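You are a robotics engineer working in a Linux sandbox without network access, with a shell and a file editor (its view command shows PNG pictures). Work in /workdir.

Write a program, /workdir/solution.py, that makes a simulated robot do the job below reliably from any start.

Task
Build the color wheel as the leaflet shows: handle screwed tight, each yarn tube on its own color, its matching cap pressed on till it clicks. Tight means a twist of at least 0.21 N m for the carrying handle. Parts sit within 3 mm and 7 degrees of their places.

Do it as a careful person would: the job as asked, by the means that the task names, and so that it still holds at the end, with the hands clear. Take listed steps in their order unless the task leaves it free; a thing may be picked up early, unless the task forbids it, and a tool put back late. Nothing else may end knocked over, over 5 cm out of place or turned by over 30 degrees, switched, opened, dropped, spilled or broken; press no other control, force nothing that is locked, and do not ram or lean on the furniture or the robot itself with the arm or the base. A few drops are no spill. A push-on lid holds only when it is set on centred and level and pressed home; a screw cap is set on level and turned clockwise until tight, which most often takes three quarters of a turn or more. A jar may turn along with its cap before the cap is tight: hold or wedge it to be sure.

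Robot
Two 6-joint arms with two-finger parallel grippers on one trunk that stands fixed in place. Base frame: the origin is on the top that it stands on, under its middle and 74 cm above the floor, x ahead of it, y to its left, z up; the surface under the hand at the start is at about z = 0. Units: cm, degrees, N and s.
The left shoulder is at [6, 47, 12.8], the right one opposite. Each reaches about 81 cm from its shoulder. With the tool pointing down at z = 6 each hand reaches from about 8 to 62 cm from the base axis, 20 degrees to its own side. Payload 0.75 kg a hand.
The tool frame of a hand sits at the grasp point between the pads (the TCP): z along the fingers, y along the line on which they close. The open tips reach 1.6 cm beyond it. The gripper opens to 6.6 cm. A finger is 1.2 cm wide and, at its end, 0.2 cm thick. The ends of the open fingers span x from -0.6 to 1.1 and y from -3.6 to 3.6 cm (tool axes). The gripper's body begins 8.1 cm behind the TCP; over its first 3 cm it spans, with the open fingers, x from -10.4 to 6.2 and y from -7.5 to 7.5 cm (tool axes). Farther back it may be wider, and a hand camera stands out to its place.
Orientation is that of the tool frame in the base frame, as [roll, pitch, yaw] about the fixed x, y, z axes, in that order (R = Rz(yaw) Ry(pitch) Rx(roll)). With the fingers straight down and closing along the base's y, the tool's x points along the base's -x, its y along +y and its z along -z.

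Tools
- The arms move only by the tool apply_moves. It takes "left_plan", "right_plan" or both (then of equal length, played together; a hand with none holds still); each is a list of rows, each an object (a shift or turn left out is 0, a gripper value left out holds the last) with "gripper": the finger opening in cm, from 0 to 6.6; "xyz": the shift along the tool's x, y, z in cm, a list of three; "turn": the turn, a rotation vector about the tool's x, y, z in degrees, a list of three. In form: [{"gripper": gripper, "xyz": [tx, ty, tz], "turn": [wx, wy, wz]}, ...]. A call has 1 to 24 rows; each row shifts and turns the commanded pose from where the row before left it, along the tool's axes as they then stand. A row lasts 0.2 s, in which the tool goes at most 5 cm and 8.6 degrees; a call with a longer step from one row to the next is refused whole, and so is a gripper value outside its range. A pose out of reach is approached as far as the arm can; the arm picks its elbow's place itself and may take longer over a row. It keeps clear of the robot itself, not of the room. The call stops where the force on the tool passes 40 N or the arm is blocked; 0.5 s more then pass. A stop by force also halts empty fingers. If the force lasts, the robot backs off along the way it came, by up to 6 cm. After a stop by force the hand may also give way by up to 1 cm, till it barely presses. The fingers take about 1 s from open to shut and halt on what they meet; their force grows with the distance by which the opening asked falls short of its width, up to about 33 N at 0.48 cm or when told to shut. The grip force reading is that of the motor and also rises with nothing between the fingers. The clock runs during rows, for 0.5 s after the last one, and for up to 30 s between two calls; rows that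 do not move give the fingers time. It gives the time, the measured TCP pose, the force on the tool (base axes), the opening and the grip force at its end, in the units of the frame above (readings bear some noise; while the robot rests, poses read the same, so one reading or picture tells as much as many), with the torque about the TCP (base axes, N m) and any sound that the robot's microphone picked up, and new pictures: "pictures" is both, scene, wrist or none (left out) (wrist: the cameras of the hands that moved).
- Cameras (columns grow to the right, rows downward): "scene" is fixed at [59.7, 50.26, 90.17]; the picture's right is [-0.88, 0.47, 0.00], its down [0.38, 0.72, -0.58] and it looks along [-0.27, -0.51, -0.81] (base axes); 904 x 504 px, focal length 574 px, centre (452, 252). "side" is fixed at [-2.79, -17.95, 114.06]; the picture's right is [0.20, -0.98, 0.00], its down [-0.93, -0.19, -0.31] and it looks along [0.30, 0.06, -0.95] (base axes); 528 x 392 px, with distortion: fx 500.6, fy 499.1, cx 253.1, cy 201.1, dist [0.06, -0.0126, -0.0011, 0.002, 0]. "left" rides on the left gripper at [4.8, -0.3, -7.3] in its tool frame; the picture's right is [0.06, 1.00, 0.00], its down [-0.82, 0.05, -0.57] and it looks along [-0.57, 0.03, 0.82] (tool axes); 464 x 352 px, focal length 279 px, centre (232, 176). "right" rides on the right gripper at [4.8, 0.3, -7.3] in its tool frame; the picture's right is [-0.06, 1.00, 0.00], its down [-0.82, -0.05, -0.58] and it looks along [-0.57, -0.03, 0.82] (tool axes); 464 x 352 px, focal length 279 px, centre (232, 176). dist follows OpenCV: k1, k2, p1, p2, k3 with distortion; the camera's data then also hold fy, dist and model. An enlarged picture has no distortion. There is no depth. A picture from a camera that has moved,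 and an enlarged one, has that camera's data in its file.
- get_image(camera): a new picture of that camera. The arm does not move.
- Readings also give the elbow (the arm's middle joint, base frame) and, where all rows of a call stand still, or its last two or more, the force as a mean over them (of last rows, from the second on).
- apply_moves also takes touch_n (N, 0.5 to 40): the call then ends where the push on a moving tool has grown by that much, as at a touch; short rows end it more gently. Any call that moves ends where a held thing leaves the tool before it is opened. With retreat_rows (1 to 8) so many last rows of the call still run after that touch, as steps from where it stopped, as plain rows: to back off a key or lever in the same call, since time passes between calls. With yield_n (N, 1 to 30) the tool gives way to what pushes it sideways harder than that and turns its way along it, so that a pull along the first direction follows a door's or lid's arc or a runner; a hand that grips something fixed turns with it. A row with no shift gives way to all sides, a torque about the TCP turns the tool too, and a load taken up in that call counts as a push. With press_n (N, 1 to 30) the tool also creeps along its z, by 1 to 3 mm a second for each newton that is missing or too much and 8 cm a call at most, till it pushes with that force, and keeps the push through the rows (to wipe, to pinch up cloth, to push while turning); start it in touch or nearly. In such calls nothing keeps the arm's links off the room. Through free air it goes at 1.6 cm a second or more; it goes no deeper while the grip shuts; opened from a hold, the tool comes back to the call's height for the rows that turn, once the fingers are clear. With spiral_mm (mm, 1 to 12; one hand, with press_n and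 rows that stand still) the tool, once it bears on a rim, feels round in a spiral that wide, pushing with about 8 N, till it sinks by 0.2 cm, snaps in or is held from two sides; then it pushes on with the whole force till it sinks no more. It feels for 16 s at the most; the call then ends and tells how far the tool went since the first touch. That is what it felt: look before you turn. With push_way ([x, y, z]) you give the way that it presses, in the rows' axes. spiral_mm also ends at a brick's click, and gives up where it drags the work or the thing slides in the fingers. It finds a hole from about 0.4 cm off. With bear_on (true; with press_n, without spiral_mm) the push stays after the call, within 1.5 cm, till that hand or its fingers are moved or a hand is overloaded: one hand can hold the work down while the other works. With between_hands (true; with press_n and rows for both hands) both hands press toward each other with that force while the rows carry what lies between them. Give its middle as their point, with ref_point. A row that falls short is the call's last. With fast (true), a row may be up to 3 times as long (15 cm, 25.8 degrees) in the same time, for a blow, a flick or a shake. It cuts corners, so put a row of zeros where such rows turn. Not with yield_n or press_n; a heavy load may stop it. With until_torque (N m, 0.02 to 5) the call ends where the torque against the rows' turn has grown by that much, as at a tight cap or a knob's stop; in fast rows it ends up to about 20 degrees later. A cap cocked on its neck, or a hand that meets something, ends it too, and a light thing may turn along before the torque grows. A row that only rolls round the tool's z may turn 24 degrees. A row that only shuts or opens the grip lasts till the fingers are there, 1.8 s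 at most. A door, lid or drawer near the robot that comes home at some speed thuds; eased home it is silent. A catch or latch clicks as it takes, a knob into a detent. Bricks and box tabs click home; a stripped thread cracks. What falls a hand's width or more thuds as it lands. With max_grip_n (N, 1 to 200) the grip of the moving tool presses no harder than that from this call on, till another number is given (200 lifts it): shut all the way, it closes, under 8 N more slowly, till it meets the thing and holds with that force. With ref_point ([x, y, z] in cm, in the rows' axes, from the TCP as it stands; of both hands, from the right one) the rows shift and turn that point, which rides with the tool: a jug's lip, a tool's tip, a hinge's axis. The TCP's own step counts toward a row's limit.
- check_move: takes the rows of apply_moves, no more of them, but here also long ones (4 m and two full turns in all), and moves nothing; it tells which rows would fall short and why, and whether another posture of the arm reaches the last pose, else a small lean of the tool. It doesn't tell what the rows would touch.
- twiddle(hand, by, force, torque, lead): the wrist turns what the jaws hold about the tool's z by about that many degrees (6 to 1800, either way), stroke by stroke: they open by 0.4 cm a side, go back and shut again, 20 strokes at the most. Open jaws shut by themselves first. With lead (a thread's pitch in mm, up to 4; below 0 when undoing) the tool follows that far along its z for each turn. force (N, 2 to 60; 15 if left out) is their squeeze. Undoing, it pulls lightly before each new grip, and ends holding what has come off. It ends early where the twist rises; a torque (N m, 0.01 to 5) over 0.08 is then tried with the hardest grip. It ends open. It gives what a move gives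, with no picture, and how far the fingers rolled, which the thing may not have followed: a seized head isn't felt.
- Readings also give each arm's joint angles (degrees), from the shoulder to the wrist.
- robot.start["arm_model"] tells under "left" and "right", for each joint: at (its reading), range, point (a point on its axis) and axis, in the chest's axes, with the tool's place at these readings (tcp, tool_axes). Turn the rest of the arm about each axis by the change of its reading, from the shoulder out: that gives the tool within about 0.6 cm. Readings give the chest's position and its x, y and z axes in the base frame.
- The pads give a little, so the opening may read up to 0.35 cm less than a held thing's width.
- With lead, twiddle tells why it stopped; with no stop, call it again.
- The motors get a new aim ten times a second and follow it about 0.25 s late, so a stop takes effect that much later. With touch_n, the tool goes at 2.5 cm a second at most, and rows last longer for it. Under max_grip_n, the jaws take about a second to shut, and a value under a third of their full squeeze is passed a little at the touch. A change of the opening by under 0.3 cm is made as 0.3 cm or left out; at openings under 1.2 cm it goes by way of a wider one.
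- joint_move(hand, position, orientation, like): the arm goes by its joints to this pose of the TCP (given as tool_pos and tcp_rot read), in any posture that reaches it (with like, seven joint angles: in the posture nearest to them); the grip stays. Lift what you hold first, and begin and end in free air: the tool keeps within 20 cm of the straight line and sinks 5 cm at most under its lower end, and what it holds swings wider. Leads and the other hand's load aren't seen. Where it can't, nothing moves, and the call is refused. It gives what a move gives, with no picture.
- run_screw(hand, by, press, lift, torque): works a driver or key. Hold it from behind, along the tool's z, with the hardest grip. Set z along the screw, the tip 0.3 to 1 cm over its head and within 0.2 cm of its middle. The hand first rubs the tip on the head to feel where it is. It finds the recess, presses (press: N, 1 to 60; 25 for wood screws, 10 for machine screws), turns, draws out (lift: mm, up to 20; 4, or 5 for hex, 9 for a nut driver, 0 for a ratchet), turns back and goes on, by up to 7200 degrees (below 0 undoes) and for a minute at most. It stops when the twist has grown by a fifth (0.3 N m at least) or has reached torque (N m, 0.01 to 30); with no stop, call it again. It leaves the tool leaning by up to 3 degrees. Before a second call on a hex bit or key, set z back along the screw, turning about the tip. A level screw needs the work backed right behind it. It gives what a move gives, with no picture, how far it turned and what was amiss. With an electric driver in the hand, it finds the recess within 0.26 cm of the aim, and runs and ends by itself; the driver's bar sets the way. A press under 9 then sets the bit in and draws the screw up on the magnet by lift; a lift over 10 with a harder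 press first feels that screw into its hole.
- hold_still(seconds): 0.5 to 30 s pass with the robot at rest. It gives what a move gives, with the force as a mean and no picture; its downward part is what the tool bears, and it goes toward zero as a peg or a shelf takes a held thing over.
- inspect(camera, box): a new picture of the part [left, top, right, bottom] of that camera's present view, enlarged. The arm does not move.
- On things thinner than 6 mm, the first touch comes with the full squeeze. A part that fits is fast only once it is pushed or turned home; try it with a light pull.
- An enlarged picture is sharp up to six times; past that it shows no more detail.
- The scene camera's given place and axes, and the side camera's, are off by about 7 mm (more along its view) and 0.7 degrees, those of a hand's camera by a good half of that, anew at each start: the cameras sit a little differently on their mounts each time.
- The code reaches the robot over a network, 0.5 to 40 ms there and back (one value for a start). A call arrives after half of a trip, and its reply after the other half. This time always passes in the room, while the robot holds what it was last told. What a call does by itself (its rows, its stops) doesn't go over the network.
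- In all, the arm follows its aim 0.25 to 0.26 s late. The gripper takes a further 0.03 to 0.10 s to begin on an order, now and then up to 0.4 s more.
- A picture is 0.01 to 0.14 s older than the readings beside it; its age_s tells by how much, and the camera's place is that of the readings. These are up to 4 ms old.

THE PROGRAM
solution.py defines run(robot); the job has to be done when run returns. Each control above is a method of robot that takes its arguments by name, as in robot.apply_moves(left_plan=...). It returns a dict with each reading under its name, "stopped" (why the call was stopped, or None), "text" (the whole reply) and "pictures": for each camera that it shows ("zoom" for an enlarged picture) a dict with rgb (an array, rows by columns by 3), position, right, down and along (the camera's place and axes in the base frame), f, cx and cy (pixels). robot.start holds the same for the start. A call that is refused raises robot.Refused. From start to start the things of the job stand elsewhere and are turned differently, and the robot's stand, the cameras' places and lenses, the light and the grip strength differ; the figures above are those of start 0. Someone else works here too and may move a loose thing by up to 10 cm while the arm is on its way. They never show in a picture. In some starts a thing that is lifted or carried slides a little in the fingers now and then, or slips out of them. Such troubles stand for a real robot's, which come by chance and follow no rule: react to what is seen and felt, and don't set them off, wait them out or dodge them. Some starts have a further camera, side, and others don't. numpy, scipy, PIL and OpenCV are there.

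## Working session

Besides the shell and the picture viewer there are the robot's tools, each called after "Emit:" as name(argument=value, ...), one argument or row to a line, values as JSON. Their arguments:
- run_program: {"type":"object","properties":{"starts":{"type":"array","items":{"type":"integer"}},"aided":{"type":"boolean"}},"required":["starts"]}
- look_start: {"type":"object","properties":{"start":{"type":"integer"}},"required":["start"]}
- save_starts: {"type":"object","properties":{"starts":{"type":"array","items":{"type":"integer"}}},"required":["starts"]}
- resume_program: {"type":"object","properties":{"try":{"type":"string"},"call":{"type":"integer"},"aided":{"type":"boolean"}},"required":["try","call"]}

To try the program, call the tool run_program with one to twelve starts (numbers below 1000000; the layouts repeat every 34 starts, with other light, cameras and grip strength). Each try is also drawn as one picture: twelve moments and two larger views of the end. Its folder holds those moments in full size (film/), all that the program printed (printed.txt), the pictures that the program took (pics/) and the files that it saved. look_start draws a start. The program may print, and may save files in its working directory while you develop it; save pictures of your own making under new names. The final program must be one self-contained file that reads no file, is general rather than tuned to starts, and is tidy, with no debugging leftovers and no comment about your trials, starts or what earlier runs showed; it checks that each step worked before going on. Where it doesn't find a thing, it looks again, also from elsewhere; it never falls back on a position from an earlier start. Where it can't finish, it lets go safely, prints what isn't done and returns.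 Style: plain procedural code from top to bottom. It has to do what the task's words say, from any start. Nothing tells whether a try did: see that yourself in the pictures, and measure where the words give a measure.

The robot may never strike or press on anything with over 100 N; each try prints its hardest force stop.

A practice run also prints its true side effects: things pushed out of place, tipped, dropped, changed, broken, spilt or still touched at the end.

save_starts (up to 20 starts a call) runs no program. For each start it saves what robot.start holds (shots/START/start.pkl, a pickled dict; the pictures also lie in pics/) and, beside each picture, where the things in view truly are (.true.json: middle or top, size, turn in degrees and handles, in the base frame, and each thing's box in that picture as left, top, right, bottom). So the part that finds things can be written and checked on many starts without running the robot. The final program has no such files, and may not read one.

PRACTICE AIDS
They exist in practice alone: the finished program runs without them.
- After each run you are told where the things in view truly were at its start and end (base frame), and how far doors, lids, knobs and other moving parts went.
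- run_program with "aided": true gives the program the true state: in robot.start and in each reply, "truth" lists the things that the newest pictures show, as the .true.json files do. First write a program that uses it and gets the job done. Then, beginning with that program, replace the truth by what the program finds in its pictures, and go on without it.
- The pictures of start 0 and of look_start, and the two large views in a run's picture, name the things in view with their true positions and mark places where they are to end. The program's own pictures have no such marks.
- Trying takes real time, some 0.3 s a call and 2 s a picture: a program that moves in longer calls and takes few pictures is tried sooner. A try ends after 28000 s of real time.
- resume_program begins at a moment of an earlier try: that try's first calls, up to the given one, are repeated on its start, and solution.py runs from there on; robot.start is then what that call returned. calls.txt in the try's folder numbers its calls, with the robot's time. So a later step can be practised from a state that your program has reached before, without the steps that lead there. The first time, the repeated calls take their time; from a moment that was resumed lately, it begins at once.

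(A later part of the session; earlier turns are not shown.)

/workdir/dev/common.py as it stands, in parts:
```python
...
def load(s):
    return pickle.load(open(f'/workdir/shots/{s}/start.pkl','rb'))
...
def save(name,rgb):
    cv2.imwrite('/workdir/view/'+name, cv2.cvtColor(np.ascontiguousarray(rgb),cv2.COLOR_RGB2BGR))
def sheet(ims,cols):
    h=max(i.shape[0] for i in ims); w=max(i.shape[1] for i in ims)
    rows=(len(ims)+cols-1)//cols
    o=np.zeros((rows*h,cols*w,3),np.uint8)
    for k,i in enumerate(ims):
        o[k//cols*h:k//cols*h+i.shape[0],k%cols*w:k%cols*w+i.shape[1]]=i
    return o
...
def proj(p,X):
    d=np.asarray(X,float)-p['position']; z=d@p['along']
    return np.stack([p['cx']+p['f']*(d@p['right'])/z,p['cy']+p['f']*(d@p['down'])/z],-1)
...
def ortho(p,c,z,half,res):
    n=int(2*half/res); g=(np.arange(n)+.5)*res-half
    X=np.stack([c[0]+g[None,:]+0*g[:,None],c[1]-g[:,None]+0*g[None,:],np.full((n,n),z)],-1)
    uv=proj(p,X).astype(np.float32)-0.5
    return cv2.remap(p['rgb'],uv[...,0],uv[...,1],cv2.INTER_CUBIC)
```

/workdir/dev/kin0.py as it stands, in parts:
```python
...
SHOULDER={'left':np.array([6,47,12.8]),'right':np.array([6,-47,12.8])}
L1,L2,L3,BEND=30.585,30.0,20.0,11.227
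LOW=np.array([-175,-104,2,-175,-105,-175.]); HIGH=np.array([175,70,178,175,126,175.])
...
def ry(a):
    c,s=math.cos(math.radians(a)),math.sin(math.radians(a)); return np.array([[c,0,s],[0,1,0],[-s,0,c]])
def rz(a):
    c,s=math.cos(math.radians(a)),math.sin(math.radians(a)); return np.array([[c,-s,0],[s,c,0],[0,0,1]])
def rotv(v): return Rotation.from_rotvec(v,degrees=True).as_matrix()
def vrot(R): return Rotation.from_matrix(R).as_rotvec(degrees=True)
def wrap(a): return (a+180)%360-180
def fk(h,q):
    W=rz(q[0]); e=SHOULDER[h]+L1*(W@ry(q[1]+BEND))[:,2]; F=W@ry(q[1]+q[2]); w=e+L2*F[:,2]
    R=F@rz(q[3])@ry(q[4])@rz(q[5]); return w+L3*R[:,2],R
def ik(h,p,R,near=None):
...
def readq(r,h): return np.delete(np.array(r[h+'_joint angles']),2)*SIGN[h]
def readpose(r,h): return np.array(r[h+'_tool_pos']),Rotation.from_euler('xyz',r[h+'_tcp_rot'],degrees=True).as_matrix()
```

View /workdir/view/o.png

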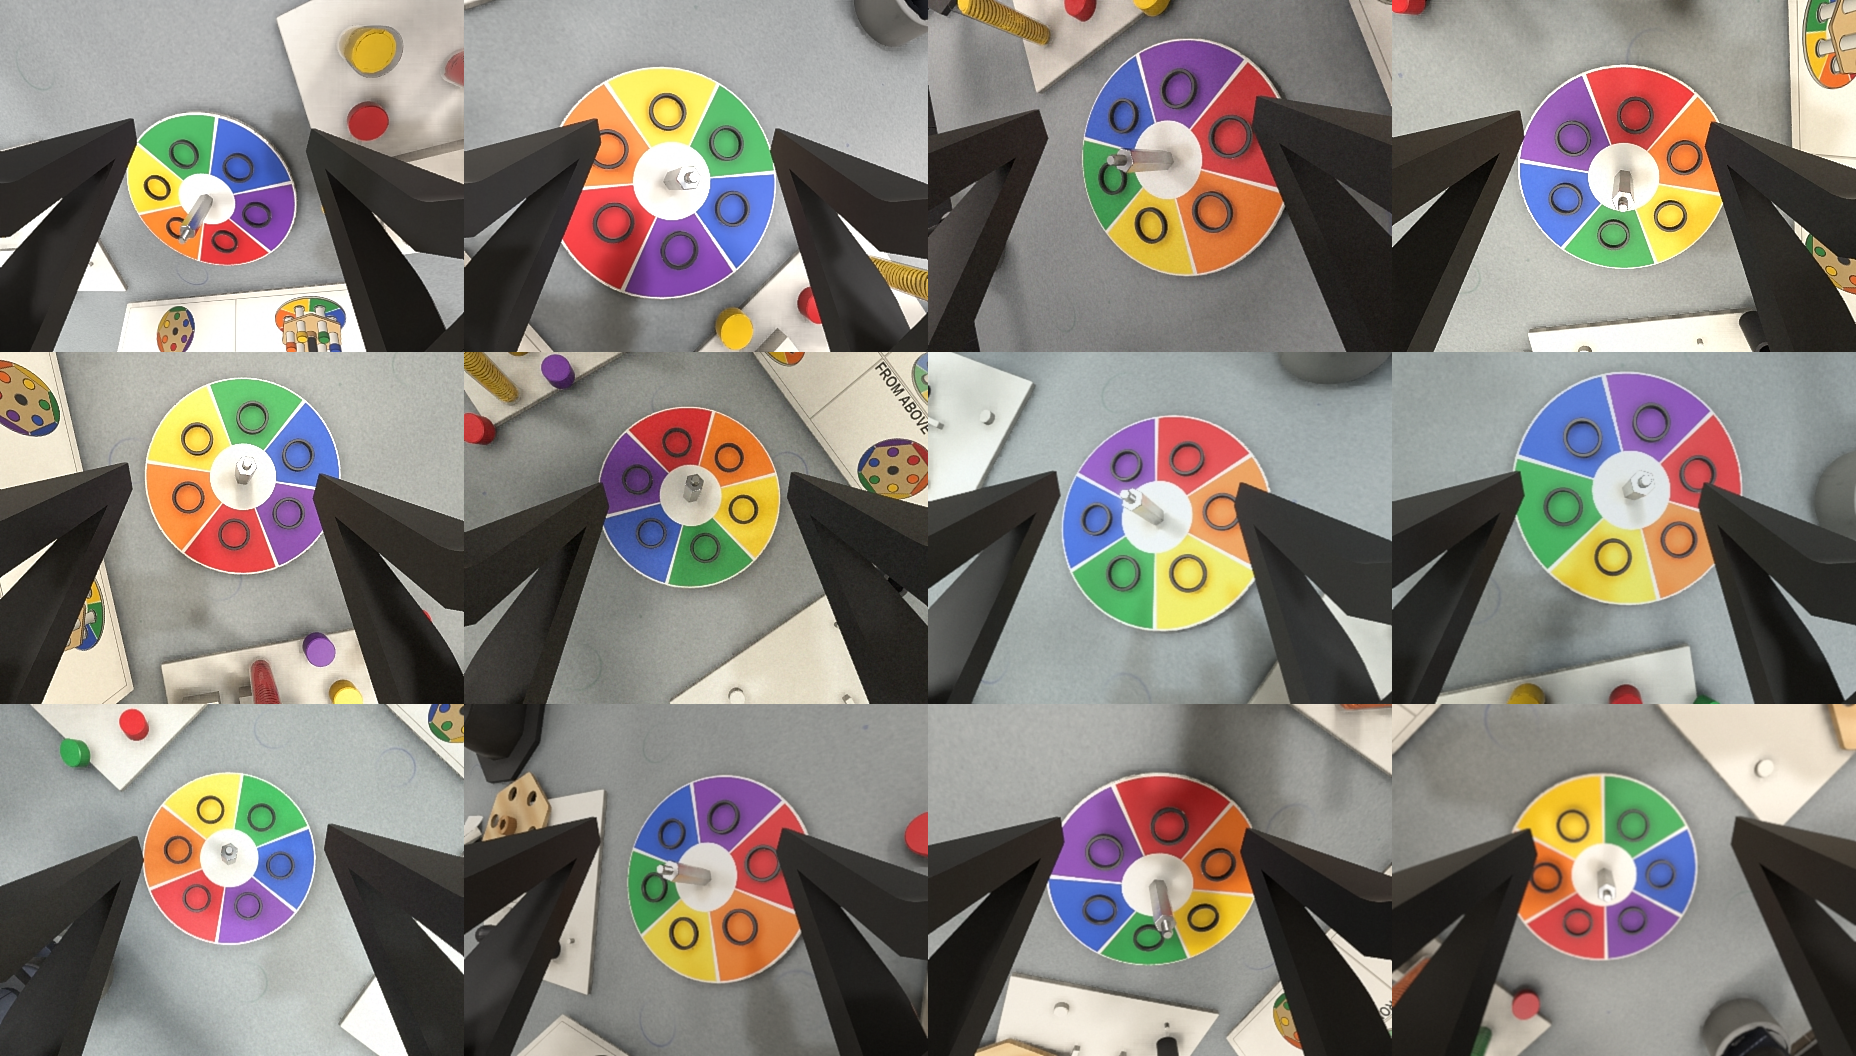

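```bash
cd /workdir/dev; cat > pnp0.py <<'E'
from common import *; from kin0 import *
from scipy.optimize import least_squares
from scipy.signal import fftconvolve
HUES=np.array([357,26,50,133,222,275.])
def labels(rgb):
    hsv=cv2.cvtColor(rgb.astype(np.float32)/255,cv2.COLOR_RGB2HSV)
    d=np.abs(wrap(hsv[...,0,None]-HUES)); k=d.argmin(-1)
    k[(hsv[...,1]<0.36)|(hsv[...,2]<0.18)]=-1
    return k
def cam(p): return p['position'],np.stack([p['right'],p['down'],p['along']],1)
def withcam(p,c,C): return dict(p,position=c,right=C[:,0],down=C[:,1],along=C[:,2])
def samp(im,uv):
    uv=(uv-0.5).astype(np.float32); sh=uv.shape[:-1]
    o=cv2.remap(im,uv[...,0].reshape(sh[0],-1),uv[...,1].reshape(sh[0],-1),cv2.INTER_LINEAR,borderMode=cv2.BORDER_REPLICATE)
    return o.reshape(sh+im.shape[2:])
def coarse(p,B,z=0.6):
    res=.3; o=labels(ortho(p,B,z,21,res)); ph=np.where(o>=0,np.exp(1j*np.radians(60*o)),0)
    g=np.arange(-35,36)*res; x,y=np.meshgrid(g,-g); r=np.hypot(x,y)
    t=np.exp(1j*np.arctan2(y,x))*((r>3.6)&(r<10.3))
    c=fftconvolve(ph,t[::-1,::-1],'same'); i,j=np.unravel_index(np.abs(c).argmax(),c.shape)
    return np.array([B[0]+(j+.5)*res-21,B[1]-(i+.5)*res+21,0]),np.degrees(np.angle(c[i,j]))
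def model(geo):
    ro,ri,w=geo; P=[];N=[];K=[]
    for k in range(6):
        for a in np.linspace(-26,26,14):
            u=rz(-60*k+a)[:,0]; P+= [ro*u]; N+=[u]; K+=[k]
        for a in np.linspace(-22,22,6):
            u=rz(-60*k+a)[:,0]; P+= [ri*u]; N+=[-u]; K+=[k]
        for s in (-1,1):
            R=rz(-60*k+s*(30-w))
            for r in np.linspace(4,9.9,10): P+=[r*R[:,0]]; N+=[s*R[:,1]]; K+=[k]
    return np.array(P),np.array(N),np.array(K)
def fit(p,B,red,z=0.6,geo=(10.35,3.53,1.0)):
    b,a=coarse(p,B,z); c,C=cam(p)
    Z=rz(red-a); c=Z@(c-b)+[B[0],B[1],0]; C=Z@C
    P,N,K=model(geo); P=P@rz(red).T+[B[0],B[1],z]; N=N@rz(red).T
    lab=labels(p['rgb']); im=p['rgb'].astype(np.float32); f=cv2.GaussianBlur(im.min(2),(0,0),0.6)
    for S in (10,6,3,2):
        q=withcam(p,c,C); uv=proj(q,P); t=proj(q,P+.01*np.cross(N,[0,0,1]))-uv; n=np.stack([t[:,1],-t[:,0]],1); n/=np.linalg.norm(n,axis=1)[:,None]
        n*=np.sign(((proj(q,P+.01*N)-uv)*n).sum(1))[:,None]
        s=np.arange(-S-1,S+1.01,.5); pr=samp(f,uv[:,None]+s[None,:,None]*n[:,None]); g=pr[:,2:]-pr[:,:-2]; i=g[:,1:-1].argmax(1)+1; ar=np.arange(len(P))
        g0,g1,g2=g[ar,i-1],g[ar,i],g[ar,i+1]; d=s[1:-1][i]+.5*np.clip(.5*(g0-g2)/np.minimum(g0-2*g1+g2,-1e-6),-1,1)
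        e=uv+d[:,None]*n; ins=(e-2.5*n).astype(int); ok=(e>3).all(1)&(e[:,0]<460)&(e[:,1]<348)&(g1>10)
        ok&=lab[np.clip(ins[:,1],0,351),np.clip(ins[:,0],0,463)]==K
        def res(x): return ((proj(withcam(p,c+x[:3],rotv(x[3:])@C),P[ok])-e[ok])*n[ok]).sum(1)
        r=least_squares(res,np.zeros(6),loss='cauchy',f_scale=S/8); c=c+r.x[:3]; C=rotv(r.x[3:])@C
    return c,C,ok.sum(),np.median(np.abs(r.fun)),(r.fun,np.tile(np.r_[[0]*14,[1]*6,[2]*20],6)[ok])
if __name__=='__main__':
    np.set_printoptions(precision=2,suppress=True,linewidth=200)
    out={}
    for s in (4,8,10,23):
        D=pickle.load(open(f'../runs/005_start{s}/log.pkl','rb')); w=D['T']['color wheel base']; out[s]=[]; RS=[]
        for l in D['log']:
            h=l['h']; p=l['r']['pictures'][h]; c0,C0=cam(p)
            c,C,n,e,rs=fit(p,np.array(w['centre']),w['yaw']+90); RS.append(rs)
            P,R=readpose(l['r'],h)
            out[s].append(dict(h=h,q=ik(h,P,R,readq(l['r'],h)),qr=readq(l['r'],h),cmd=l['cmd'],c0=c0,C0=C0,c=c,C=C,n=n,e=e))
            if s==4: print(h,n,round(e,2),np.round(readq(l['r'],h)),'dc',c-c0,'rot base',vrot(C@C0.T),'rot tool',R.T@vrot(C@C0.T),'tcp',c+C@C0.T@(P-c0)-P)
        a=np.concatenate([r[0] for r in RS]); k=np.concatenate([r[1] for r in RS]); print([np.median(a[k==i]) for i in range(3)])
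    pickle.dump(out,open('cal0.pkl','wb'))
E
python3 pnp0.py
```

```text
left 215 0.19 [-53.  17.  76. -15.  89. -18.] dc [-0.23  0.63  0.54] rot base [-1.72 -0.07  0.29] rot tool [ 1.38 -1.06  0.13] tcp [-0.21  0.41  0.64]
left 236 0.2 [-53.   3.  96. -15.  82. -24.] dc [-0.46  0.63  0.57] rot base [-1.7  -0.18  0.36] rot tool [ 1.46 -0.97  0.03] tcp [-0.42  0.42  0.67]
left 214 0.19 [-63.  17.  73.  -7.  87. -45.] dc [-0.67  0.42  0.66] rot base [-1.51  0.14  0.06] rot tool [ 1.48 -0.34  0.05] tcp [-0.69  0.23  0.7 ]
left 214 0.17 [-64.  24.  69.  -8.  89. -72.] dc [-0.73  0.08  0.68] rot base [-1.39  0.33  0.17] rot tool [1.34 0.54 0.01] tcp [-0.78 -0.1   0.64]
left 226 0.2 [-60.   8.  89. -17.  65. -92.] dc [-0.69  0.1   0.89] rot base [-1.36  0.31  0.37] rot tool [ 1.02  0.96 -0.37] tcp [-0.73 -0.07  0.87]
left 212 0.18 [-43.  23.  77. -34.  73. -96.] dc [-0.09  0.2   0.96] rot base [-1.55  0.13  0.63] rot tool [ 0.89  1.41 -0.18] tcp [-0.11 -0.04  0.96]
left 215 0.3 [-31.  18.  88. -58.  71. -83.] dc [0.06 0.74 0.92] rot base [-1.42 -0.27  1.01] rot tool [ 1.24  1.25 -0.01] tcp [0.15 0.52 0.99]
left 215 0.19 [-44.   3. 109. -45.  51. -71.] dc [-0.34  0.46  0.79] rot base [-1.21 -0.23  1.01] rot tool [ 1.43  0.52 -0.47] tcp [-0.27  0.31  0.84]
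left 226 0.21 [ -67.    2.  105.   -3.   38. -117.] dc [-0.92  0.14  0.75] rot base [-1.41  0.36  0.26] rot tool [ 0.75  1.07 -0.7 ] tcp [-0.96 -0.02  0.74]
left 229 0.22 [ -54.    5.   92.  -18.   57. -123.] dc [-0.47  0.05  1.07] rot base [-1.63  0.35  0.29] rot tool [ 0.28  1.59 -0.52] tcp [-0.52 -0.19  1.06]
left 239 0.27 [ -42.   -1.  102.  -38.   43. -136.] dc [-0.16  0.54  1.19] rot base [-1.77 -0.23  0.7 ] rot tool [ 0.07  1.81 -0.62] tcp [-0.1   0.28  1.27]
left 222 0.25 [ -52.  -10.  108.  -20.   39. -159.] dc [-0.24  0.41  1.24] rot base [-2.01  0.26  0.29] rot tool [-0.65  1.73 -0.88] tcp [-0.26  0.12  1.32]
left 218 0.19 [ -44.   51.   29.  -40.  105. -108.] dc [-0.01  0.11  0.97] rot base [-1.6   0.3   0.31] rot tool [0.59 1.47 0.5 ] tcp [-0.06 -0.14  0.95]
left 235 0.26 [-25.   1. 111. -57.  79. -19.] dc [-0.11  1.05  0.44] rot base [-1.16 -0.59  1.12] rot tool [ 1.55 -0.69  0.23] tcp [0.07 0.94 0.56]
left 226 0.17 [-75.  16.  80.  26.  89.  18.] dc [-0.39  0.35  0.46] rot base [-1.61  0.32 -0.51] rot tool [ 0.14 -1.71 -0.13] tcp [-0.46  0.12  0.53]
left 227 0.19 [-61.  21.  71.  19.  80.  83.] dc [0.15 0.15 0.59] rot base [-2.19  0.21 -0.54] rot tool [-1.74 -1.43 -0.25] tcp [ 0.09 -0.16  0.7 ]
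left 217 0.16 [-71.  21.  79.  33.  69.  95.] dc [-0.27 -0.22  0.58] rot base [-1.76  0.51 -0.63] rot tool [-1.76 -0.68 -0.45] tcp [-0.36 -0.48  0.62]
left 226 0.19 [-58.  29.  60.  13.  83. 102.] dc [ 0.29 -0.04  0.58] rot base [-2.28  0.24 -0.38] rot tool [-2.09 -1.   -0.21] tcp [ 0.24 -0.35  0.66]
left 224 0.18 [-66.  37.  43.  28. 102.  84.] dc [ 0.1  -0.08  0.53] rot base [-1.88  0.29 -0.93] rot tool [-1.64 -1.33  0.13] tcp [ 0.04 -0.36  0.57]
left 235 0.21 [-75.  33.  47.  38.  98. 100.] dc [-0.21 -0.53  0.59] rot base [-1.29  0.56 -1.09] rot tool [-1.6  -0.77  0.19] tcp [-0.29 -0.74  0.58]
left 231 0.2 [-63.  -3. 101.  24.  46. 121.] dc [-0.3   0.25  0.96] rot base [-2.16  0.41 -0.54] rot tool [-2.05  0.22 -0.93] tcp [-0.38 -0.06  1.06]
left 223 0.21 [-74.  38.  50.  30.  82. 159.] dc [-0.65 -0.73  0.4 ] rot base [-1.34  0.83 -0.76] rot tool [-1.58  0.75 -0.07] tcp [-0.72 -0.93  0.3 ]
right 233 0.26 [ 43.  31.  46.  34. 108.  54.] dc [ 0.41  0.81 -1.09] rot base [-1.79  0.18 -2.46] rot tool [ 0.46 -0.74  2.92] tcp [ 0.47  0.51 -1.16]
right 216 0.21 [45. 40. 47. 36. 98. 83.] dc [ 0.54  0.36 -1.49] rot base [-1.94  0.41 -2.2 ] rot tool [ 0.22 -0.8   2.84] tcp [ 0.48  0.08 -1.49]
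right 225 0.24 [42. 30. 53. 42. 91. 98.] dc [ 0.48  0.19 -1.39] rot base [-1.63  1.   -2.04] rot tool [-0.05 -0.74  2.7 ] tcp [ 0.36 -0.01 -1.39]
right 236 0.18 [ 70.  15.  77.   1.  63. 110.] dc [ 0.86  0.29 -1.03] rot base [-0.52  0.26 -2.41] rot tool [ 0.19 -1.09  2.22] tcp [ 0.81  0.04 -1.05]
right 232 0.2 [ 54.  12.  87.  19.  47. 142.] dc [ 0.47 -0.35 -1.41] rot base [-0.25  1.19 -2.04] rot tool [-0.32 -0.54  2.29] tcp [ 0.31 -0.39 -1.42]
right 238 0.22 [ 54.   9.  92.  18.  41. 146.] dc [ 0.36 -0.35 -1.47] rot base [-0.09  1.16 -1.92] rot tool [-0.39 -0.47  2.16] tcp [ 0.22 -0.38 -1.48]
right 227 0.2 [ 56.  21.  63.  17.  71. 145.] dc [ 0.48 -0.35 -1.37] rot base [-0.6   1.04 -2.29] rot tool [-0.25 -0.6   2.51] tcp [ 0.3  -0.43 -1.35]
right 229 0.22 [ 48.  35.  47.  24.  75. 163.] dc [ 0.16 -0.38 -1.51] rot base [-0.72  1.41 -2.21] rot tool [-0.32 -0.53  2.65] tcp [-0.02 -0.37 -1.44]
right 224 0.19 [ 39.  38.  56.  43.  75. 143.] dc [ 0.03 -0.24 -1.59] rot base [-1.29  1.68 -1.92] rot tool [-0.29 -0.54  2.79] tcp [-0.15 -0.27 -1.49]
right 222 0.2 [ 64.  37.  40.  -0. 115.  19.] dc [-0.02  0.95 -1.32] rot base [-0.68 -1.42 -2.54] rot tool [ 0.95 -0.32  2.82] tcp [ 0.25  0.72 -1.26]
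right 237 0.19 [ 72.   0. 101. -34.  69. -36.] dc [-0.51  0.49 -1.35] rot base [ 1.25 -0.58 -1.83] rot tool [0.61 0.29 2.19] tcp [-0.29  0.55 -1.23]
right 236 0.22 [ 68.  14.  76. -30.  72. -92.] dc [-0.55 -0.17 -1.43] rot base [ 1.32 -0.14 -1.89] rot tool [0.17 0.39 2.27] tcp [-0.44  0.01 -1.37]
right 220 0.19 [  61.   31.   56.  -20.   78. -104.] dc [-0.59 -0.21 -1.4 ] rot base [ 0.91 -0.18 -2.22] rot tool [-0.01  0.35  2.39] tcp [-0.49 -0.04 -1.37]
right 223 0.16 [  69.   39.   40.  -26.   86. -123.] dc [-0.35 -0.48 -1.36] rot base [ 0.95 -0.13 -2.11] rot tool [-0.26  0.24  2.29] tcp [-0.33 -0.32 -1.36]
right 224 0.19 [  67.   24.   70.  -20.   64. -130.] dc [-0.29 -0.51 -1.44] rot base [ 0.72  0.3  -2.07] rot tool [-0.32  0.12  2.19] tcp [-0.32 -0.37 -1.42]
right 240 0.2 [  66.   12.   76.  -21.   64. -141.] dc [-0.31 -0.59 -1.36] rot base [ 0.93  0.21 -1.97] rot tool [-0.38  0.34  2.13] tcp [-0.32 -0.45 -1.35]
right 236 0.18 [  52.    7.   93.   -5.   43. -129.] dc [-0.5  -0.22 -1.47] rot base [ 0.9   0.74 -1.93] rot tool [-0.07  0.25  2.24] tcp [-0.47 -0.05 -1.39]
right 240 0.2 [  57.   29.   53.   -4.   71. -164.] dc [ 0.   -0.54 -1.35] rot base [ 0.23  0.74 -2.26] rot tool [-0.45 -0.28  2.33] tcp [-0.11 -0.46 -1.34]
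right 229 0.18 [  36.   33.   47.   16.   87. -144.] dc [-0.7  -0.39 -1.07] rot base [-0.24  0.89 -2.57] rot tool [-0.25  0.04  2.71] tcp [-0.68 -0.2  -1.01]
right 231 0.18 [ 62.  44.  36. -22. 103. -84.] dc [-0.74 -0.05 -1.35] rot base [ 0.63 -0.97 -2.3 ] rot tool [0.19 0.39 2.54] tcp [-0.54  0.08 -1.35]
right 211 0.16 [ 50.  36.  42.  -0. 103. -54.] dc [-0.71  0.66 -1.  ] rot base [-0.2  -0.62 -2.73] rot tool [0.49 0.29 2.75] tcp [-0.42  0.68 -1.02]
right 233 0.2 [  77.    7.  100.  -49.   36. -146.] dc [ 0.46 -0.4  -1.26] rot base [ 0.77  0.82 -1.3 ] rot tool [-0.24 -0.25  1.69] tcp [ 0.36 -0.38 -1.31]
[np.float64(0.030967110884566693), np.float64(0.4288952359057583), np.float64(0.26800530405360456)]
[np.float64(0.029300290305300822), np.float64(0.392886259078478), np.float64(0.23948771201339786)]
[np.float64(0.02570717125701075), np.float64(0.4505496695846708), np.float64(0.36465460663627275)]
[np.float64(0.021150667094390257), np.float64(0.614697408231609), np.float64(0.42774053513887667)]
```

```bash
cd /workdir/dev; sed -i 's/geo=(10.35,3.53,1.0)/geo=(10.35,3.57,1.2)/' pnp0.py; python3 pnp0.py | tail -4; cat > cal1.py <<'E'
from common import *; from kin0 import *
from scipy.optimize import least_squares
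np.set_printoptions(precision=2,suppress=True,linewidth=200)
D=pickle.load(open('cal0.pkl','rb'))
def grav(h,q):
    W=rz(q[0]); S=SHOULDER[h]; e=S+L1*(W@ry(q[1]+BEND))[:,2]; F=W@ry(q[1]+q[2]); w=e+L2*F[:,2]; G=F@rz(q[3]); R=G@ry(q[4])@rz(q[5])
    ms=[(.8,(S+e)/2+(e-S)*.2,1),(.32,e+.35*(w-e),2),(.41,e+.85*(w-e),3),(.35,w+3*R[:,2],4),(.6,w+11*R[:,2]-2.5*R[:,0],5)]
    ax=[(S,np.array([0,0,1.])),(S,W[:,1]),(e,W[:,1]),(w,F[:,2]),(w,G[:,1]),(w,R[:,2])]
    return np.array([sum(m*np.cross(x-o,[0,0,-.0981])@a for m,x,k in ms if k>=j) for j,(o,a) in enumerate(ax)])
def run(mode):
  print(mode)
  for s in D:
    for h in ('left','right'):
        L=[d for d in D[s] if d['h']==h]
        G=[grav(h,d['q']) for d in L]
        def res(x,prior=True):
            o=[]
            for d,g in zip(L,G):
                p0,R0=fk(h,d['q']); cm=R0.T@(d['c0']-p0); Cm=R0.T@d['C0']
                dq=x[:6].copy()
                if 'g' in mode: dq=dq+x[12:18]*g
                if 'b' in mode: dq=dq+x[18:24]*np.tanh(g/.02)
                p,R=fk(h,d['q']+dq); c=p+R@(cm+x[6:9]); C=R@rotv(x[9:12])@Cm
                if 't' in mode: c=c+x[24:27]
                # error at the looked-at place
                r=vrot(d['C']@C.T); look=d['C'][:,2]*30
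                o.append(np.r_[(d['c']-c+np.cross(np.radians(r),look)),r])
            o=np.array(o)
            if not prior: return o
            return np.r_[(o/[.05,.05,.05,.12,.12,.12]).ravel(),x[:6]/2,x[6:9]/.3,x[9:12]/.4,x[12:18]/1,x[18:24]/.5,x[24:27]/.1]
        r=least_squares(res,np.zeros(27)); x=r.x
        print(s,h[0],'rms',res(x,False).std(0),'off',x[:6],'cam',x[6:12],'g',x[13:18] if 'g' in mode else '','b',x[19:24] if 'b' in mode else '', x[24:27] if 't' in mode else '')
if __name__=='__main__':
  for m in ('','g','gb'): run(m)
E
python3 cal1.py
```

```text
[np.float64(0.022476633193610478), np.float64(0.04765273896874058), np.float64(0.05630899466053331)]
[np.float64(0.017244882396541712), np.float64(0.016237796262521018), np.float64(0.03062827629320492)]
[np.float64(0.024327331946540916), np.float64(0.09165978276193562), np.float64(0.15112741230650503)]
[np.float64(0.023559956391843596), np.float64(0.26461337619638525), np.float64(0.2441778589078697)]

4 l rms [0.08 0.08 0.12 0.19 0.13 0.16] off [ 0.12 -0.45  0.65 -1.24 -1.49  0.38] cam [ 0.46  0.26 -0.68 -0.35  0.03 -0.12] g  b  
4 r rms [0.06 0.04 0.07 0.14 0.17 0.09] off [ 0.08  0.11  0.5  -0.52 -0.45  2.56] cam [-0.79  0.34  0.68  0.11 -0.21  0.07] g  b  
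8 l rms [0.09 0.06 0.08 0.19 0.2  0.19] off [-1.56  0.13 -0.04  2.43 -1.37  0.94] cam [ 0.04  0.22 -0.12 -0.18 -0.19  0.1 ] g  b  
8 r rms [0.03 0.04 0.06 0.09 0.1  0.07] off [-0.23  0.25  0.03 -0.57  0.83 -2.67] cam [ 0.42 -0.06 -0.16 -0.02 -0.31 -0.09] g  b  
10 l rms [0.05 0.07 0.1  0.19 0.2  0.09] off [-0.19 -0.01  0.06  0.69  0.14 -0.9 ] cam [ 0.42  0.39 -0.5  -0.17 -0.02 -0.05] g  b  
10 r rms [0.08 0.09 0.1  0.25 0.13 0.09] off [-1.02 -0.55  0.49  2.75 -0.11  1.49] cam [ 0.32  0.01 -0.03  0.05 -0.17  0.01] g  b  
23 l rms [0.07 0.08 0.07 0.1  0.13 0.15] off [-0.05 -0.48  0.83 -0.26 -0.93  0.61] cam [ 0.17  0.23 -0.4  -0.06  0.13  0.04] g  b  
23 r rms [0.06 0.08 0.1  0.21 0.16 0.08] off [ 0.31  1.12 -1.19 -2.67  2.09  1.6 ] cam [-0.03 -0.19  0.31  0.77 -0.16  0.09] g  b  
g
4 l rms [0.07 0.07 0.05 0.22 0.2  0.14] off [ 0.11 -1.44  0.61 -1.22 -1.52  0.27] cam [ 0.43  0.25 -0.58 -0.37  0.09 -0.08] g [ 0.1   0.04  0.5   0.32 -0.67] b  
4 r rms [0.06 0.04 0.07 0.13 0.15 0.09] off [ 0.09  0.08 -1.1  -0.53 -0.41  2.57] cam [-0.78  0.34  0.67  0.11 -0.2   0.06] g [ 0.01  0.37 -0.01 -0.19 -1.12] b  
8 l rms [0.08 0.06 0.04 0.23 0.21 0.17] off [-1.56 -0.55 -0.97  2.41 -1.37  0.94] cam [ 0.02  0.21 -0.05 -0.22 -0.16  0.08] g [ 0.08  0.24  0.38  0.35 -0.25] b  
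8 r rms [0.03 0.04 0.05 0.09 0.12 0.05] off [-0.23  0.28 -1.1  -0.57  0.9  -2.66] cam [ 0.42 -0.05 -0.15 -0.03 -0.29 -0.09] g [-0.    0.26  0.16 -0.15 -0.64] b  
10 l rms [0.06 0.07 0.07 0.16 0.2  0.09] off [-0.12 -0.21  2.92  0.5   0.17 -0.83] cam [ 0.42  0.37 -0.4  -0.14 -0.06 -0.05] g [ 0.01 -0.65  0.6   0.32 -0.69] b  
10 r rms [0.07 0.09 0.09 0.21 0.2  0.08] off [-1.11 -1.5   0.38  2.87 -0.11  1.33] cam [ 0.32 -0.02  0.02  0.03 -0.12  0.01] g [0.13 0.04 0.42 0.49 0.59] b  
23 l rms [0.04 0.07 0.07 0.12 0.19 0.12] off [-0.04 -0.81  0.72 -0.3  -0.92  0.62] cam [ 0.16  0.22 -0.34 -0.05  0.18  0.02] g [ 0.03  0.05  0.52  0.12 -1.58] b  
23 r rms [0.05 0.07 0.08 0.23 0.12 0.09] off [ 0.33  1.59 -2.1  -2.71  2.    1.63] cam [ 0.   -0.18  0.2   0.77 -0.21  0.09] g [-0.05  0.23 -0.47 -0.63 -1.19] b  
gb
4 l rms [0.07 0.07 0.05 0.22 0.2  0.15] off [ 0.12 -1.37  0.52 -1.23 -1.52  0.29] cam [ 0.44  0.25 -0.59 -0.36  0.1  -0.09] g [0.1  0.06 0.53 0.49 0.14] b [-0.09  0.03 -0.01 -0.05 -0.06] 
4 r rms [0.06 0.04 0.07 0.13 0.14 0.1 ] off [ 0.09  0.07 -1.04 -0.54 -0.42  2.57] cam [-0.78  0.34  0.66  0.11 -0.2   0.06] g [ 0.01  0.37 -0.14 -0.23  0.27] b [ 0.   -0.06  0.04  0.01 -0.11] 
8 l rms [0.08 0.05 0.04 0.23 0.21 0.16] off [-1.56 -0.52 -0.9   2.42 -1.38  0.94] cam [ 0.02  0.21 -0.05 -0.22 -0.16  0.08] g [0.08 0.24 0.32 0.38 0.47] b [-0.03 -0.06  0.02 -0.   -0.05] 
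8 r rms [0.03 0.04 0.05 0.09 0.11 0.05] off [-0.23  0.25 -1.   -0.57  0.9  -2.66] cam [ 0.42 -0.05 -0.15 -0.03 -0.29 -0.09] g [-0.    0.25  0.05 -0.13  0.14] b [ 0.02 -0.06  0.02 -0.02 -0.07] 
10 l rms [0.06 0.07 0.06 0.16 0.2  0.09] off [-0.12 -0.15  3.06  0.49  0.16 -0.82] cam [ 0.42  0.37 -0.41 -0.13 -0.05 -0.05] g [ 0.   -0.73  0.56  0.19  0.07] b [-0.01  0.19  0.02  0.05 -0.06] 
10 r rms [0.07 0.09 0.09 0.21 0.19 0.09] off [-1.13 -1.51 -0.25  2.89 -0.15  1.3 ] cam [ 0.33 -0.03  0.01  0.04 -0.13  0.01] g [ 0.14  0.21  0.44  0.98 -0.39] b [-0.09 -0.02 -0.03 -0.13  0.09] 
23 l rms [0.05 0.07 0.07 0.12 0.18 0.12] off [-0.04 -0.79  0.71 -0.3  -0.94  0.63] cam [ 0.16  0.22 -0.35 -0.06  0.18  0.02] g [ 0.03  0.04  0.49  0.2  -0.05] b [-0.05  0.04  0.01 -0.02 -0.14] 
23 r rms [0.05 0.07 0.08 0.23 0.12 0.09] off [ 0.32  1.49 -1.98 -2.72  1.99  1.63] cam [ 0.   -0.18  0.2   0.77 -0.21  0.09] g [-0.05  0.23 -0.57 -0.61 -0.43] b [ 0.09 -0.12  0.02 -0.   -0.07] 
```

```bash
cd /workdir/dev; cat > fr.py <<'E'
from cal1 import *
for s in D:
  for h in ('left','right'):
    L=[d for d in D[s] if d['h']==h]
    E=np.array([d['q']-d['cmd'] for d in L])[1:]; G=np.array([grav(h,d['q']) for d in L])[1:]
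    dq=np.array([b['cmd']-a['cmd'] for a,b in zip(L,L[1:])])
    o=[]
    for j in range(6):
        ok=np.abs(dq[:,j])>3; S=np.sign(dq[ok,j])
        A=np.stack([G[ok,j] if j else S*0+1,-S],1); x=np.linalg.lstsq(A,E[ok,j],rcond=None)[0]
        o.append(f'{x[0]:5.2f},{x[1]:4.2f}({(E[ok,j]-A@x).std():.2f})')
    print(s,h[0],' '.join(o))
L=[d for s in D for d in D[s]]
print(np.array([grav(d['h'],d['q']) for d in L]).mean(0),np.array([grav(d['h'],d['q']) for d in L]).std(0))
E=np.array([d['q']-d['cmd'] for d in L])[1:]; G=np.array([grav(d['h'],d['q']) for d in L])[1:]; dq=np.array([b['cmd']-a['cmd'] for a,b in zip(L,L[1:])])
for j in range(6):
    ok=(np.abs(dq[:,j])>3)&(np.arange(1,len(L))%22!=0); S=np.sign(dq[ok,j])
    A=np.stack([S*0+1,G[ok,j],-S,-S*np.abs(G[ok,j]),-np.sign(dq[ok,1]),-np.sign(dq[ok,2])],1)
    if j in(1,2): A=np.delete(A,3+j,1)
    x=np.linalg.lstsq(A,E[ok,j],rcond=None)[0]; print(j,x,(E[ok,j]-A@x).std())
E
python3 fr.py
```

```text
4 l  0.02,0.21(0.15)  0.12,0.68(0.17)  0.15,0.50(0.33)  0.93,0.16(0.23)  0.54,0.11(0.23)  2.35,0.30(0.32)
4 r -0.04,0.16(0.15)  0.14,0.75(0.21)  0.17,0.48(0.39)  0.79,0.01(0.16) -0.14,0.23(0.24) -0.37,0.27(0.28)
8 l -0.05,0.27(0.15)  0.11,0.57(0.21)  0.18,0.62(0.26)  0.59,0.18(0.17)  0.34,0.13(0.19) -0.91,0.38(0.19)
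8 r -0.02,0.06(0.17)  0.14,0.77(0.19)  0.14,0.45(0.37)  0.57,0.12(0.17)  0.29,0.10(0.28) -0.26,0.45(0.22)
10 l -0.05,0.14(0.17)  0.16,0.61(0.31)  0.08,0.17(0.54)  0.83,0.15(0.13)  0.29,-0.01(0.39) -3.14,0.38(0.18)
10 r  0.04,0.20(0.19)  0.14,0.67(0.26)  0.09,0.51(0.37)  0.89,0.14(0.15)  0.06,0.11(0.20) -0.31,0.26(0.27)
23 l  0.13,0.07(0.13)  0.15,0.71(0.18)  0.09,0.38(0.31)  1.02,0.14(0.14)  1.16,0.06(0.29)  1.30,0.27(0.22)
23 r  0.00,0.11(0.17)  0.12,0.70(0.18)  0.20,0.58(0.26)  1.02,0.05(0.17)  0.14,0.15(0.21) -1.78,0.27(0.14)
[ 0.    7.49  4.22  0.04  0.11 -0.  ] [0.   1.44 0.14 0.23 0.14 0.03]
0 [0.   0.   0.16 0.   0.01 0.02] 0.1812823803595338
1 [ 0.07  0.13  0.1   0.08 -0.03] 0.22144706010677384
2 [-2.92  0.84 -0.91  0.32 -0.09] 0.3970370997690041
3 [-0.    0.71  0.08  0.3   0.02  0.03] 0.18064948614819615
4 [ 0.01  0.11  0.02  0.48 -0.01 -0.05] 0.28053543542401166
5 [ 0.02  0.24  0.33 -0.07 -0.02 -0.02] 0.2524120525891808
```

```bash
cd /workdir/dev; cat > m.py <<'E'
from common import *; from kin0 import *
np.set_printoptions(precision=4,suppress=True,linewidth=200)
for s in (4,8,10,23):
  L=pickle.load(open(f'../runs/005_start{s}/log.pkl','rb'))['log']
  for h in ('left','right'):
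    o=[];e=[]
    for l in L:
        if l['h']!=h: continue
        P,R=readpose(l['r'],h); p=l['r']['pictures'][h]; C=np.stack([p['right'],p['down'],p['along']],1)
        o.append(np.r_[R.T@(p['position']-P),Rotation.from_matrix(R.T@C).as_euler('ZYZ',degrees=True)])
        q=readq(l['r'],h); pp,RR=fk(h,q); e.append(np.r_[R.T@(pp-P),vrot(R.T@RR)])
    o=np.array(o); e=np.array(e); print(s,h,o.mean(0),o.std(0),e.mean(0)[:3],e.std(0))
E
python3 m.py; cd /workdir/dev; python3 -c "
from common import *
ims=[]
for s in (1,3,10,13,16,20,28,31,30):
    im=load(s)['pictures']['side']['rgb'].copy(); cv2.putText(im,str(s),(10,30),0,1,(255,0,0),2); ims.append(im)
save('o.png',sheet(ims,3))"
```

```text
4 left [  4.7552  -0.2682  -7.242  176.5688  35.1369 -90.0132] [0.0611 0.0491 0.0325 0.1934 0.0943 0.1894] [ 0.0033 -0.0027  0.0244] [0.0304 0.0305 0.0253 0.0545 0.0366 0.0536]
4 right [   4.7371    0.2932   -7.2219 -176.5045   35.0598  -90.091 ] [0.0264 0.0262 0.013  0.1865 0.0885 0.1793] [0.0007 0.0041 0.0318] [0.0307 0.0171 0.0352 0.0536 0.0569 0.0567]
8 left [  4.7296  -0.2798  -7.2747 176.4791  35.1073 -90.0121] [0.0676 0.0541 0.0381 0.1574 0.0856 0.1539] [0.0056 0.0071 0.0257] [0.0181 0.0292 0.0242 0.0588 0.0504 0.0421]
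8 right [   4.7367    0.2809   -7.2376 -176.5118   35.0731  -90.1147] [0.0273 0.028  0.017  0.1771 0.0789 0.179 ] [ 0.0049 -0.0097  0.0327] [0.0293 0.03   0.03   0.0679 0.0507 0.0519]
10 left [  4.7779  -0.3048  -7.2378 176.7525  35.0955 -90.2062] [0.0302 0.034  0.0151 0.1322 0.1101 0.1573] [ 0.0033 -0.0002  0.041 ] [0.0295 0.0224 0.0282 0.056  0.0515 0.0572]
10 right [   4.7483    0.2836   -7.2481 -176.6759   35.1038  -90.0112] [0.0165 0.0239 0.0124 0.1692 0.1033 0.1757] [0.0195 0.0003 0.0226] [0.0286 0.0199 0.0212 0.0401 0.0562 0.0446]
23 left [  4.7549  -0.2988  -7.2633 176.5897  35.1069 -89.9437] [0.0306 0.0405 0.0231 0.0496 0.0261 0.0635] [ 0.0023 -0.0032  0.0346] [0.0302 0.0221 0.0312 0.04   0.0552 0.0472]
23 right [   4.7493    0.2788   -7.247  -176.5489   35.0852  -89.9505] [0.0161 0.0201 0.0126 0.0686 0.0412 0.064 ] [ 0.0133 -0.0036  0.0251] [0.0228 0.0278 0.0312 0.0532 0.0473 0.0581]
```

View /workdir/view/o.png

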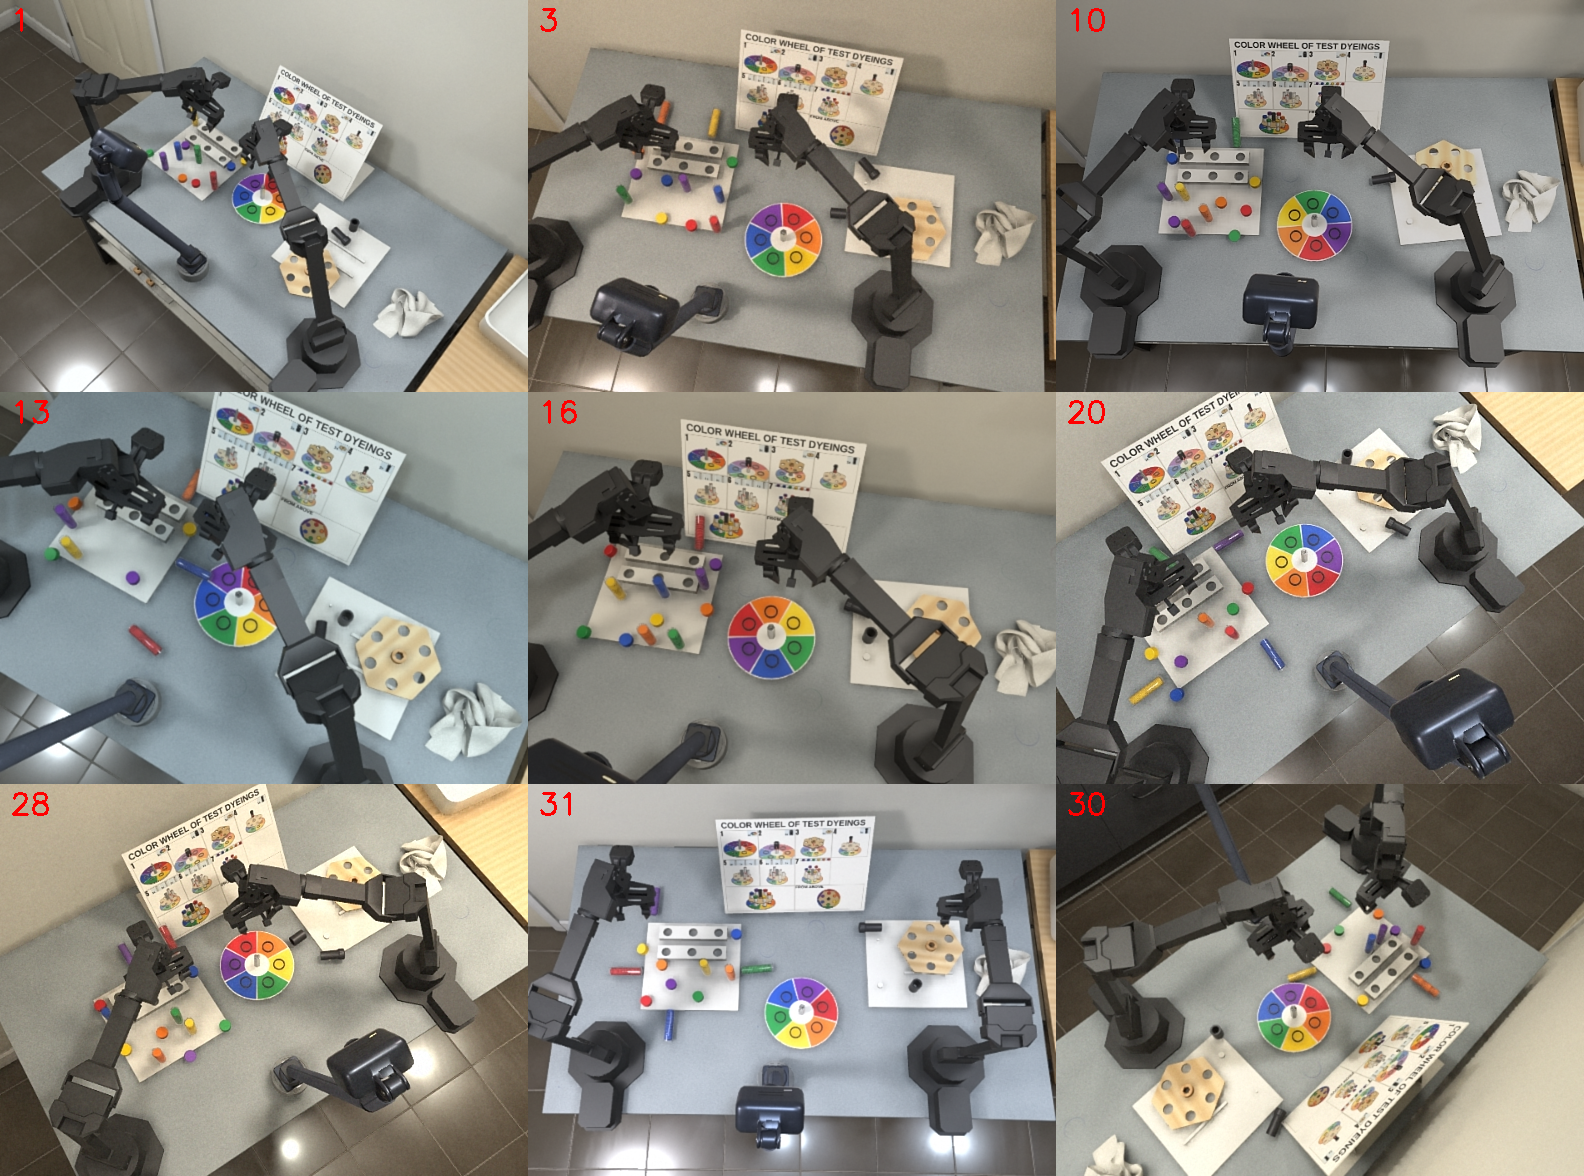

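```bash
cd /workdir/dev; sed -i 's/30.585,30.0,20.0,/30.585,30.0,19.972,/' kin0.py; python3 pnp0.py >/dev/null; cat > cal2.py <<'E'
from cal1 import *
MP={'left':np.array([4.75,-.285,-7.25]),'right':np.array([4.75,.285,-7.25])}
MR={'left':rz(176.55)@ry(35.1)@rz(-90),'right':rz(-176.55)@ry(35.1)@rz(-90)}
for mode in ('tool','cam','camL'):
  tot=[]
  for s in D:
    for h in ('left','right'):
        L=[d for d in D[s] if d['h']==h]
        Q=[]
        for d in L:
            if mode=='tool': Q.append(d['q'])
            else:
                R=d['C0']@MR[h].T; u,_,v=np.linalg.svd(R); R=u@v; Q.append(ik(h,d['c0']-R@MP[h],R,d['q']))
        def res(x,prior=True):
            o=[]
            for d,q in zip(L,Q):
                p,R=fk(h,q+x[:6]); c=p+R@(MP[h]+x[6:9]); C=R@rotv(x[9:12])@MR[h]
                if mode=='camL': c=c+x[12:15]
                r=vrot(d['C']@C.T); look=d['C'][:,2]*30
                o.append(np.r_[(d['c']-c+np.cross(np.radians(r),look)),r])
            o=np.array(o)
            if not prior: return o
            return np.r_[(o/[.05,.05,.05,.12,.12,.12]).ravel(),x[:6]/2,x[6:9]/.3,x[9:12]/.4,x[12:15]/.2]
        r=least_squares(res,np.zeros(15)); x=r.x; tot.append(res(x,False))
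        print(mode,s,h[0],'rms',res(x,False).std(0),'off',x[:6],'cam',x[6:12],x[12:])
  print(np.concatenate(tot).std(0)*10)
E
python3 cal2.py
```

```text
tool 4 l rms [0.09 0.08 0.11 0.19 0.1  0.17] off [ 0.03 -0.36  0.7  -1.18 -1.52  0.23] cam [ 0.5   0.27 -0.76 -0.29  0.01 -0.04] [0. 0. 0.]
tool 4 r rms [0.06 0.04 0.07 0.15 0.19 0.13] off [ 0.07  0.09  0.49 -0.47 -0.52  2.53] cam [-0.81  0.35  0.73  0.14 -0.19  0.04] [0. 0. 0.]
tool 8 l rms [0.1  0.07 0.08 0.18 0.2  0.21] off [-1.46  0.12  0.15  2.43 -1.41  1.06] cam [ 0.07  0.22 -0.21 -0.18 -0.19  0.01] [0. 0. 0.]
tool 8 r rms [0.04 0.04 0.06 0.1  0.13 0.07] off [-0.22  0.22  0.12 -0.49  0.75 -2.74] cam [ 0.41 -0.05 -0.15  0.02 -0.29 -0.1 ] [0. 0. 0.]
tool 10 l rms [0.05 0.06 0.09 0.17 0.19 0.11] off [-0.19 -0.02 -0.01  0.78  0.07 -0.89] cam [ 0.42  0.38 -0.45 -0.13 -0.04 -0.1 ] [0. 0. 0.]
tool 10 r rms [0.09 0.09 0.09 0.25 0.12 0.12] off [-1.04 -0.53  0.49  2.65 -0.14  1.31] cam [ 0.32  0.02 -0.04  0.07 -0.17  0.05] [0. 0. 0.]
tool 23 l rms [0.06 0.07 0.07 0.1  0.14 0.15] off [-0.03 -0.41  0.75 -0.25 -0.93  0.74] cam [ 0.18  0.21 -0.43 -0.1   0.13 -0.  ] [0. 0. 0.]
tool 23 r rms [0.05 0.08 0.1  0.21 0.17 0.09] off [ 0.3   1.14 -1.2  -2.68  2.08  1.64] cam [-0.02 -0.2   0.3   0.74 -0.15  0.09] [0. 0. 0.]
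[0.74 0.77 0.84 2.34 2.06 1.44]
cam 4 l rms [0.08 0.08 0.12 0.19 0.13 0.16] off [ 0.12 -0.46  0.65 -1.24 -1.49  0.29] cam [ 0.46  0.27 -0.68 -0.35  0.03 -0.03] [0. 0. 0.]
cam 4 r rms [0.06 0.04 0.07 0.14 0.17 0.1 ] off [ 0.08  0.1   0.51 -0.52 -0.45  2.58] cam [-0.79  0.34  0.68  0.11 -0.21  0.05] [0. 0. 0.]
cam 8 l rms [0.09 0.06 0.07 0.19 0.2  0.18] off [-1.56  0.13 -0.04  2.43 -1.37  1.04] cam [ 0.04  0.22 -0.12 -0.18 -0.19  0.01] [0. 0. 0.]
cam 8 r rms [0.03 0.04 0.06 0.09 0.1  0.07] off [-0.23  0.26  0.03 -0.57  0.83 -2.67] cam [ 0.42 -0.06 -0.16 -0.02 -0.31 -0.09] [0. 0. 0.]
cam 10 l rms [0.05 0.07 0.1  0.19 0.2  0.09] off [-0.18 -0.01  0.06  0.69  0.14 -0.86] cam [ 0.42  0.39 -0.5  -0.17 -0.02 -0.1 ] [0. 0. 0.]
cam 10 r rms [0.08 0.09 0.1  0.25 0.13 0.09] off [-1.02 -0.55  0.49  2.75 -0.11  1.44] cam [ 0.32  0.01 -0.04  0.05 -0.17  0.06] [0. 0. 0.]
cam 23 l rms [0.07 0.08 0.07 0.1  0.13 0.15] off [-0.05 -0.48  0.83 -0.26 -0.93  0.65] cam [ 0.17  0.23 -0.4  -0.06  0.13 -0.01] [0. 0. 0.]
cam 23 r rms [0.06 0.08 0.1  0.21 0.16 0.08] off [ 0.3   1.12 -1.18 -2.67  2.09  1.6 ] cam [-0.03 -0.19  0.31  0.77 -0.16  0.09] [0. 0. 0.]
[0.7  0.78 0.89 2.38 2.09 1.32]
camL 4 l rms [0.03 0.03 0.05 0.2  0.15 0.03] off [ 0.14  0.1  -0.45 -1.2  -1.16  0.24] cam [ 0.59  0.26 -0.83 -0.37 -0.01 -0.03] [-0.26  0.34 -0.39]
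camL 4 r rms [0.04 0.04 0.07 0.11 0.17 0.04] off [-0.39 -0.02  0.43 -0.51 -0.27  2.19] cam [-0.7   0.34  0.51  0.3  -0.26  0.03] [-0.37  0.31 -0.34]
camL 8 l rms [0.03 0.03 0.04 0.13 0.18 0.04] off [-0.98  0.4  -0.84  2.42 -0.98  1.45] cam [ 0.12  0.2  -0.31 -0.42 -0.21  0.03] [-0.55 -0.1  -0.47]
camL 8 r rms [0.02 0.04 0.05 0.08 0.1  0.03] off [-0.14  0.05  0.07 -0.59  0.98 -2.58] cam [ 0.47 -0.05 -0.31 -0.05 -0.33 -0.09] [ 0.12  0.07 -0.31]
camL 10 l rms [0.06 0.04 0.08 0.13 0.1  0.06] off [-0.98  0.03 -0.44  0.69  0.34 -1.65] cam [ 0.54  0.36 -0.6   0.16 -0.14 -0.12] [ 0.59  0.42 -0.42]
camL 10 r rms [0.05 0.06 0.07 0.18 0.19 0.08] off [-0.6  -0.12 -0.45  2.84  0.21  1.81] cam [ 0.41  0.03 -0.12 -0.15 -0.2   0.07] [ 0.16 -0.48 -0.36]
camL 23 l rms [0.03 0.04 0.07 0.09 0.14 0.04] off [-0.02 -0.25  0.13 -0.25 -0.59  0.58] cam [ 0.28  0.21 -0.62 -0.06  0.1  -0.01] [-0.15  0.12 -0.45]
camL 23 r rms [0.04 0.04 0.07 0.14 0.14 0.07] off [ 0.95  0.45 -0.5  -2.68  2.12  2.16] cam [-0.03 -0.17  0.27  0.54 -0.18  0.11] [ 0.66  0.05 -0.21]
[0.39 0.39 0.65 1.46 1.61 0.52]
```

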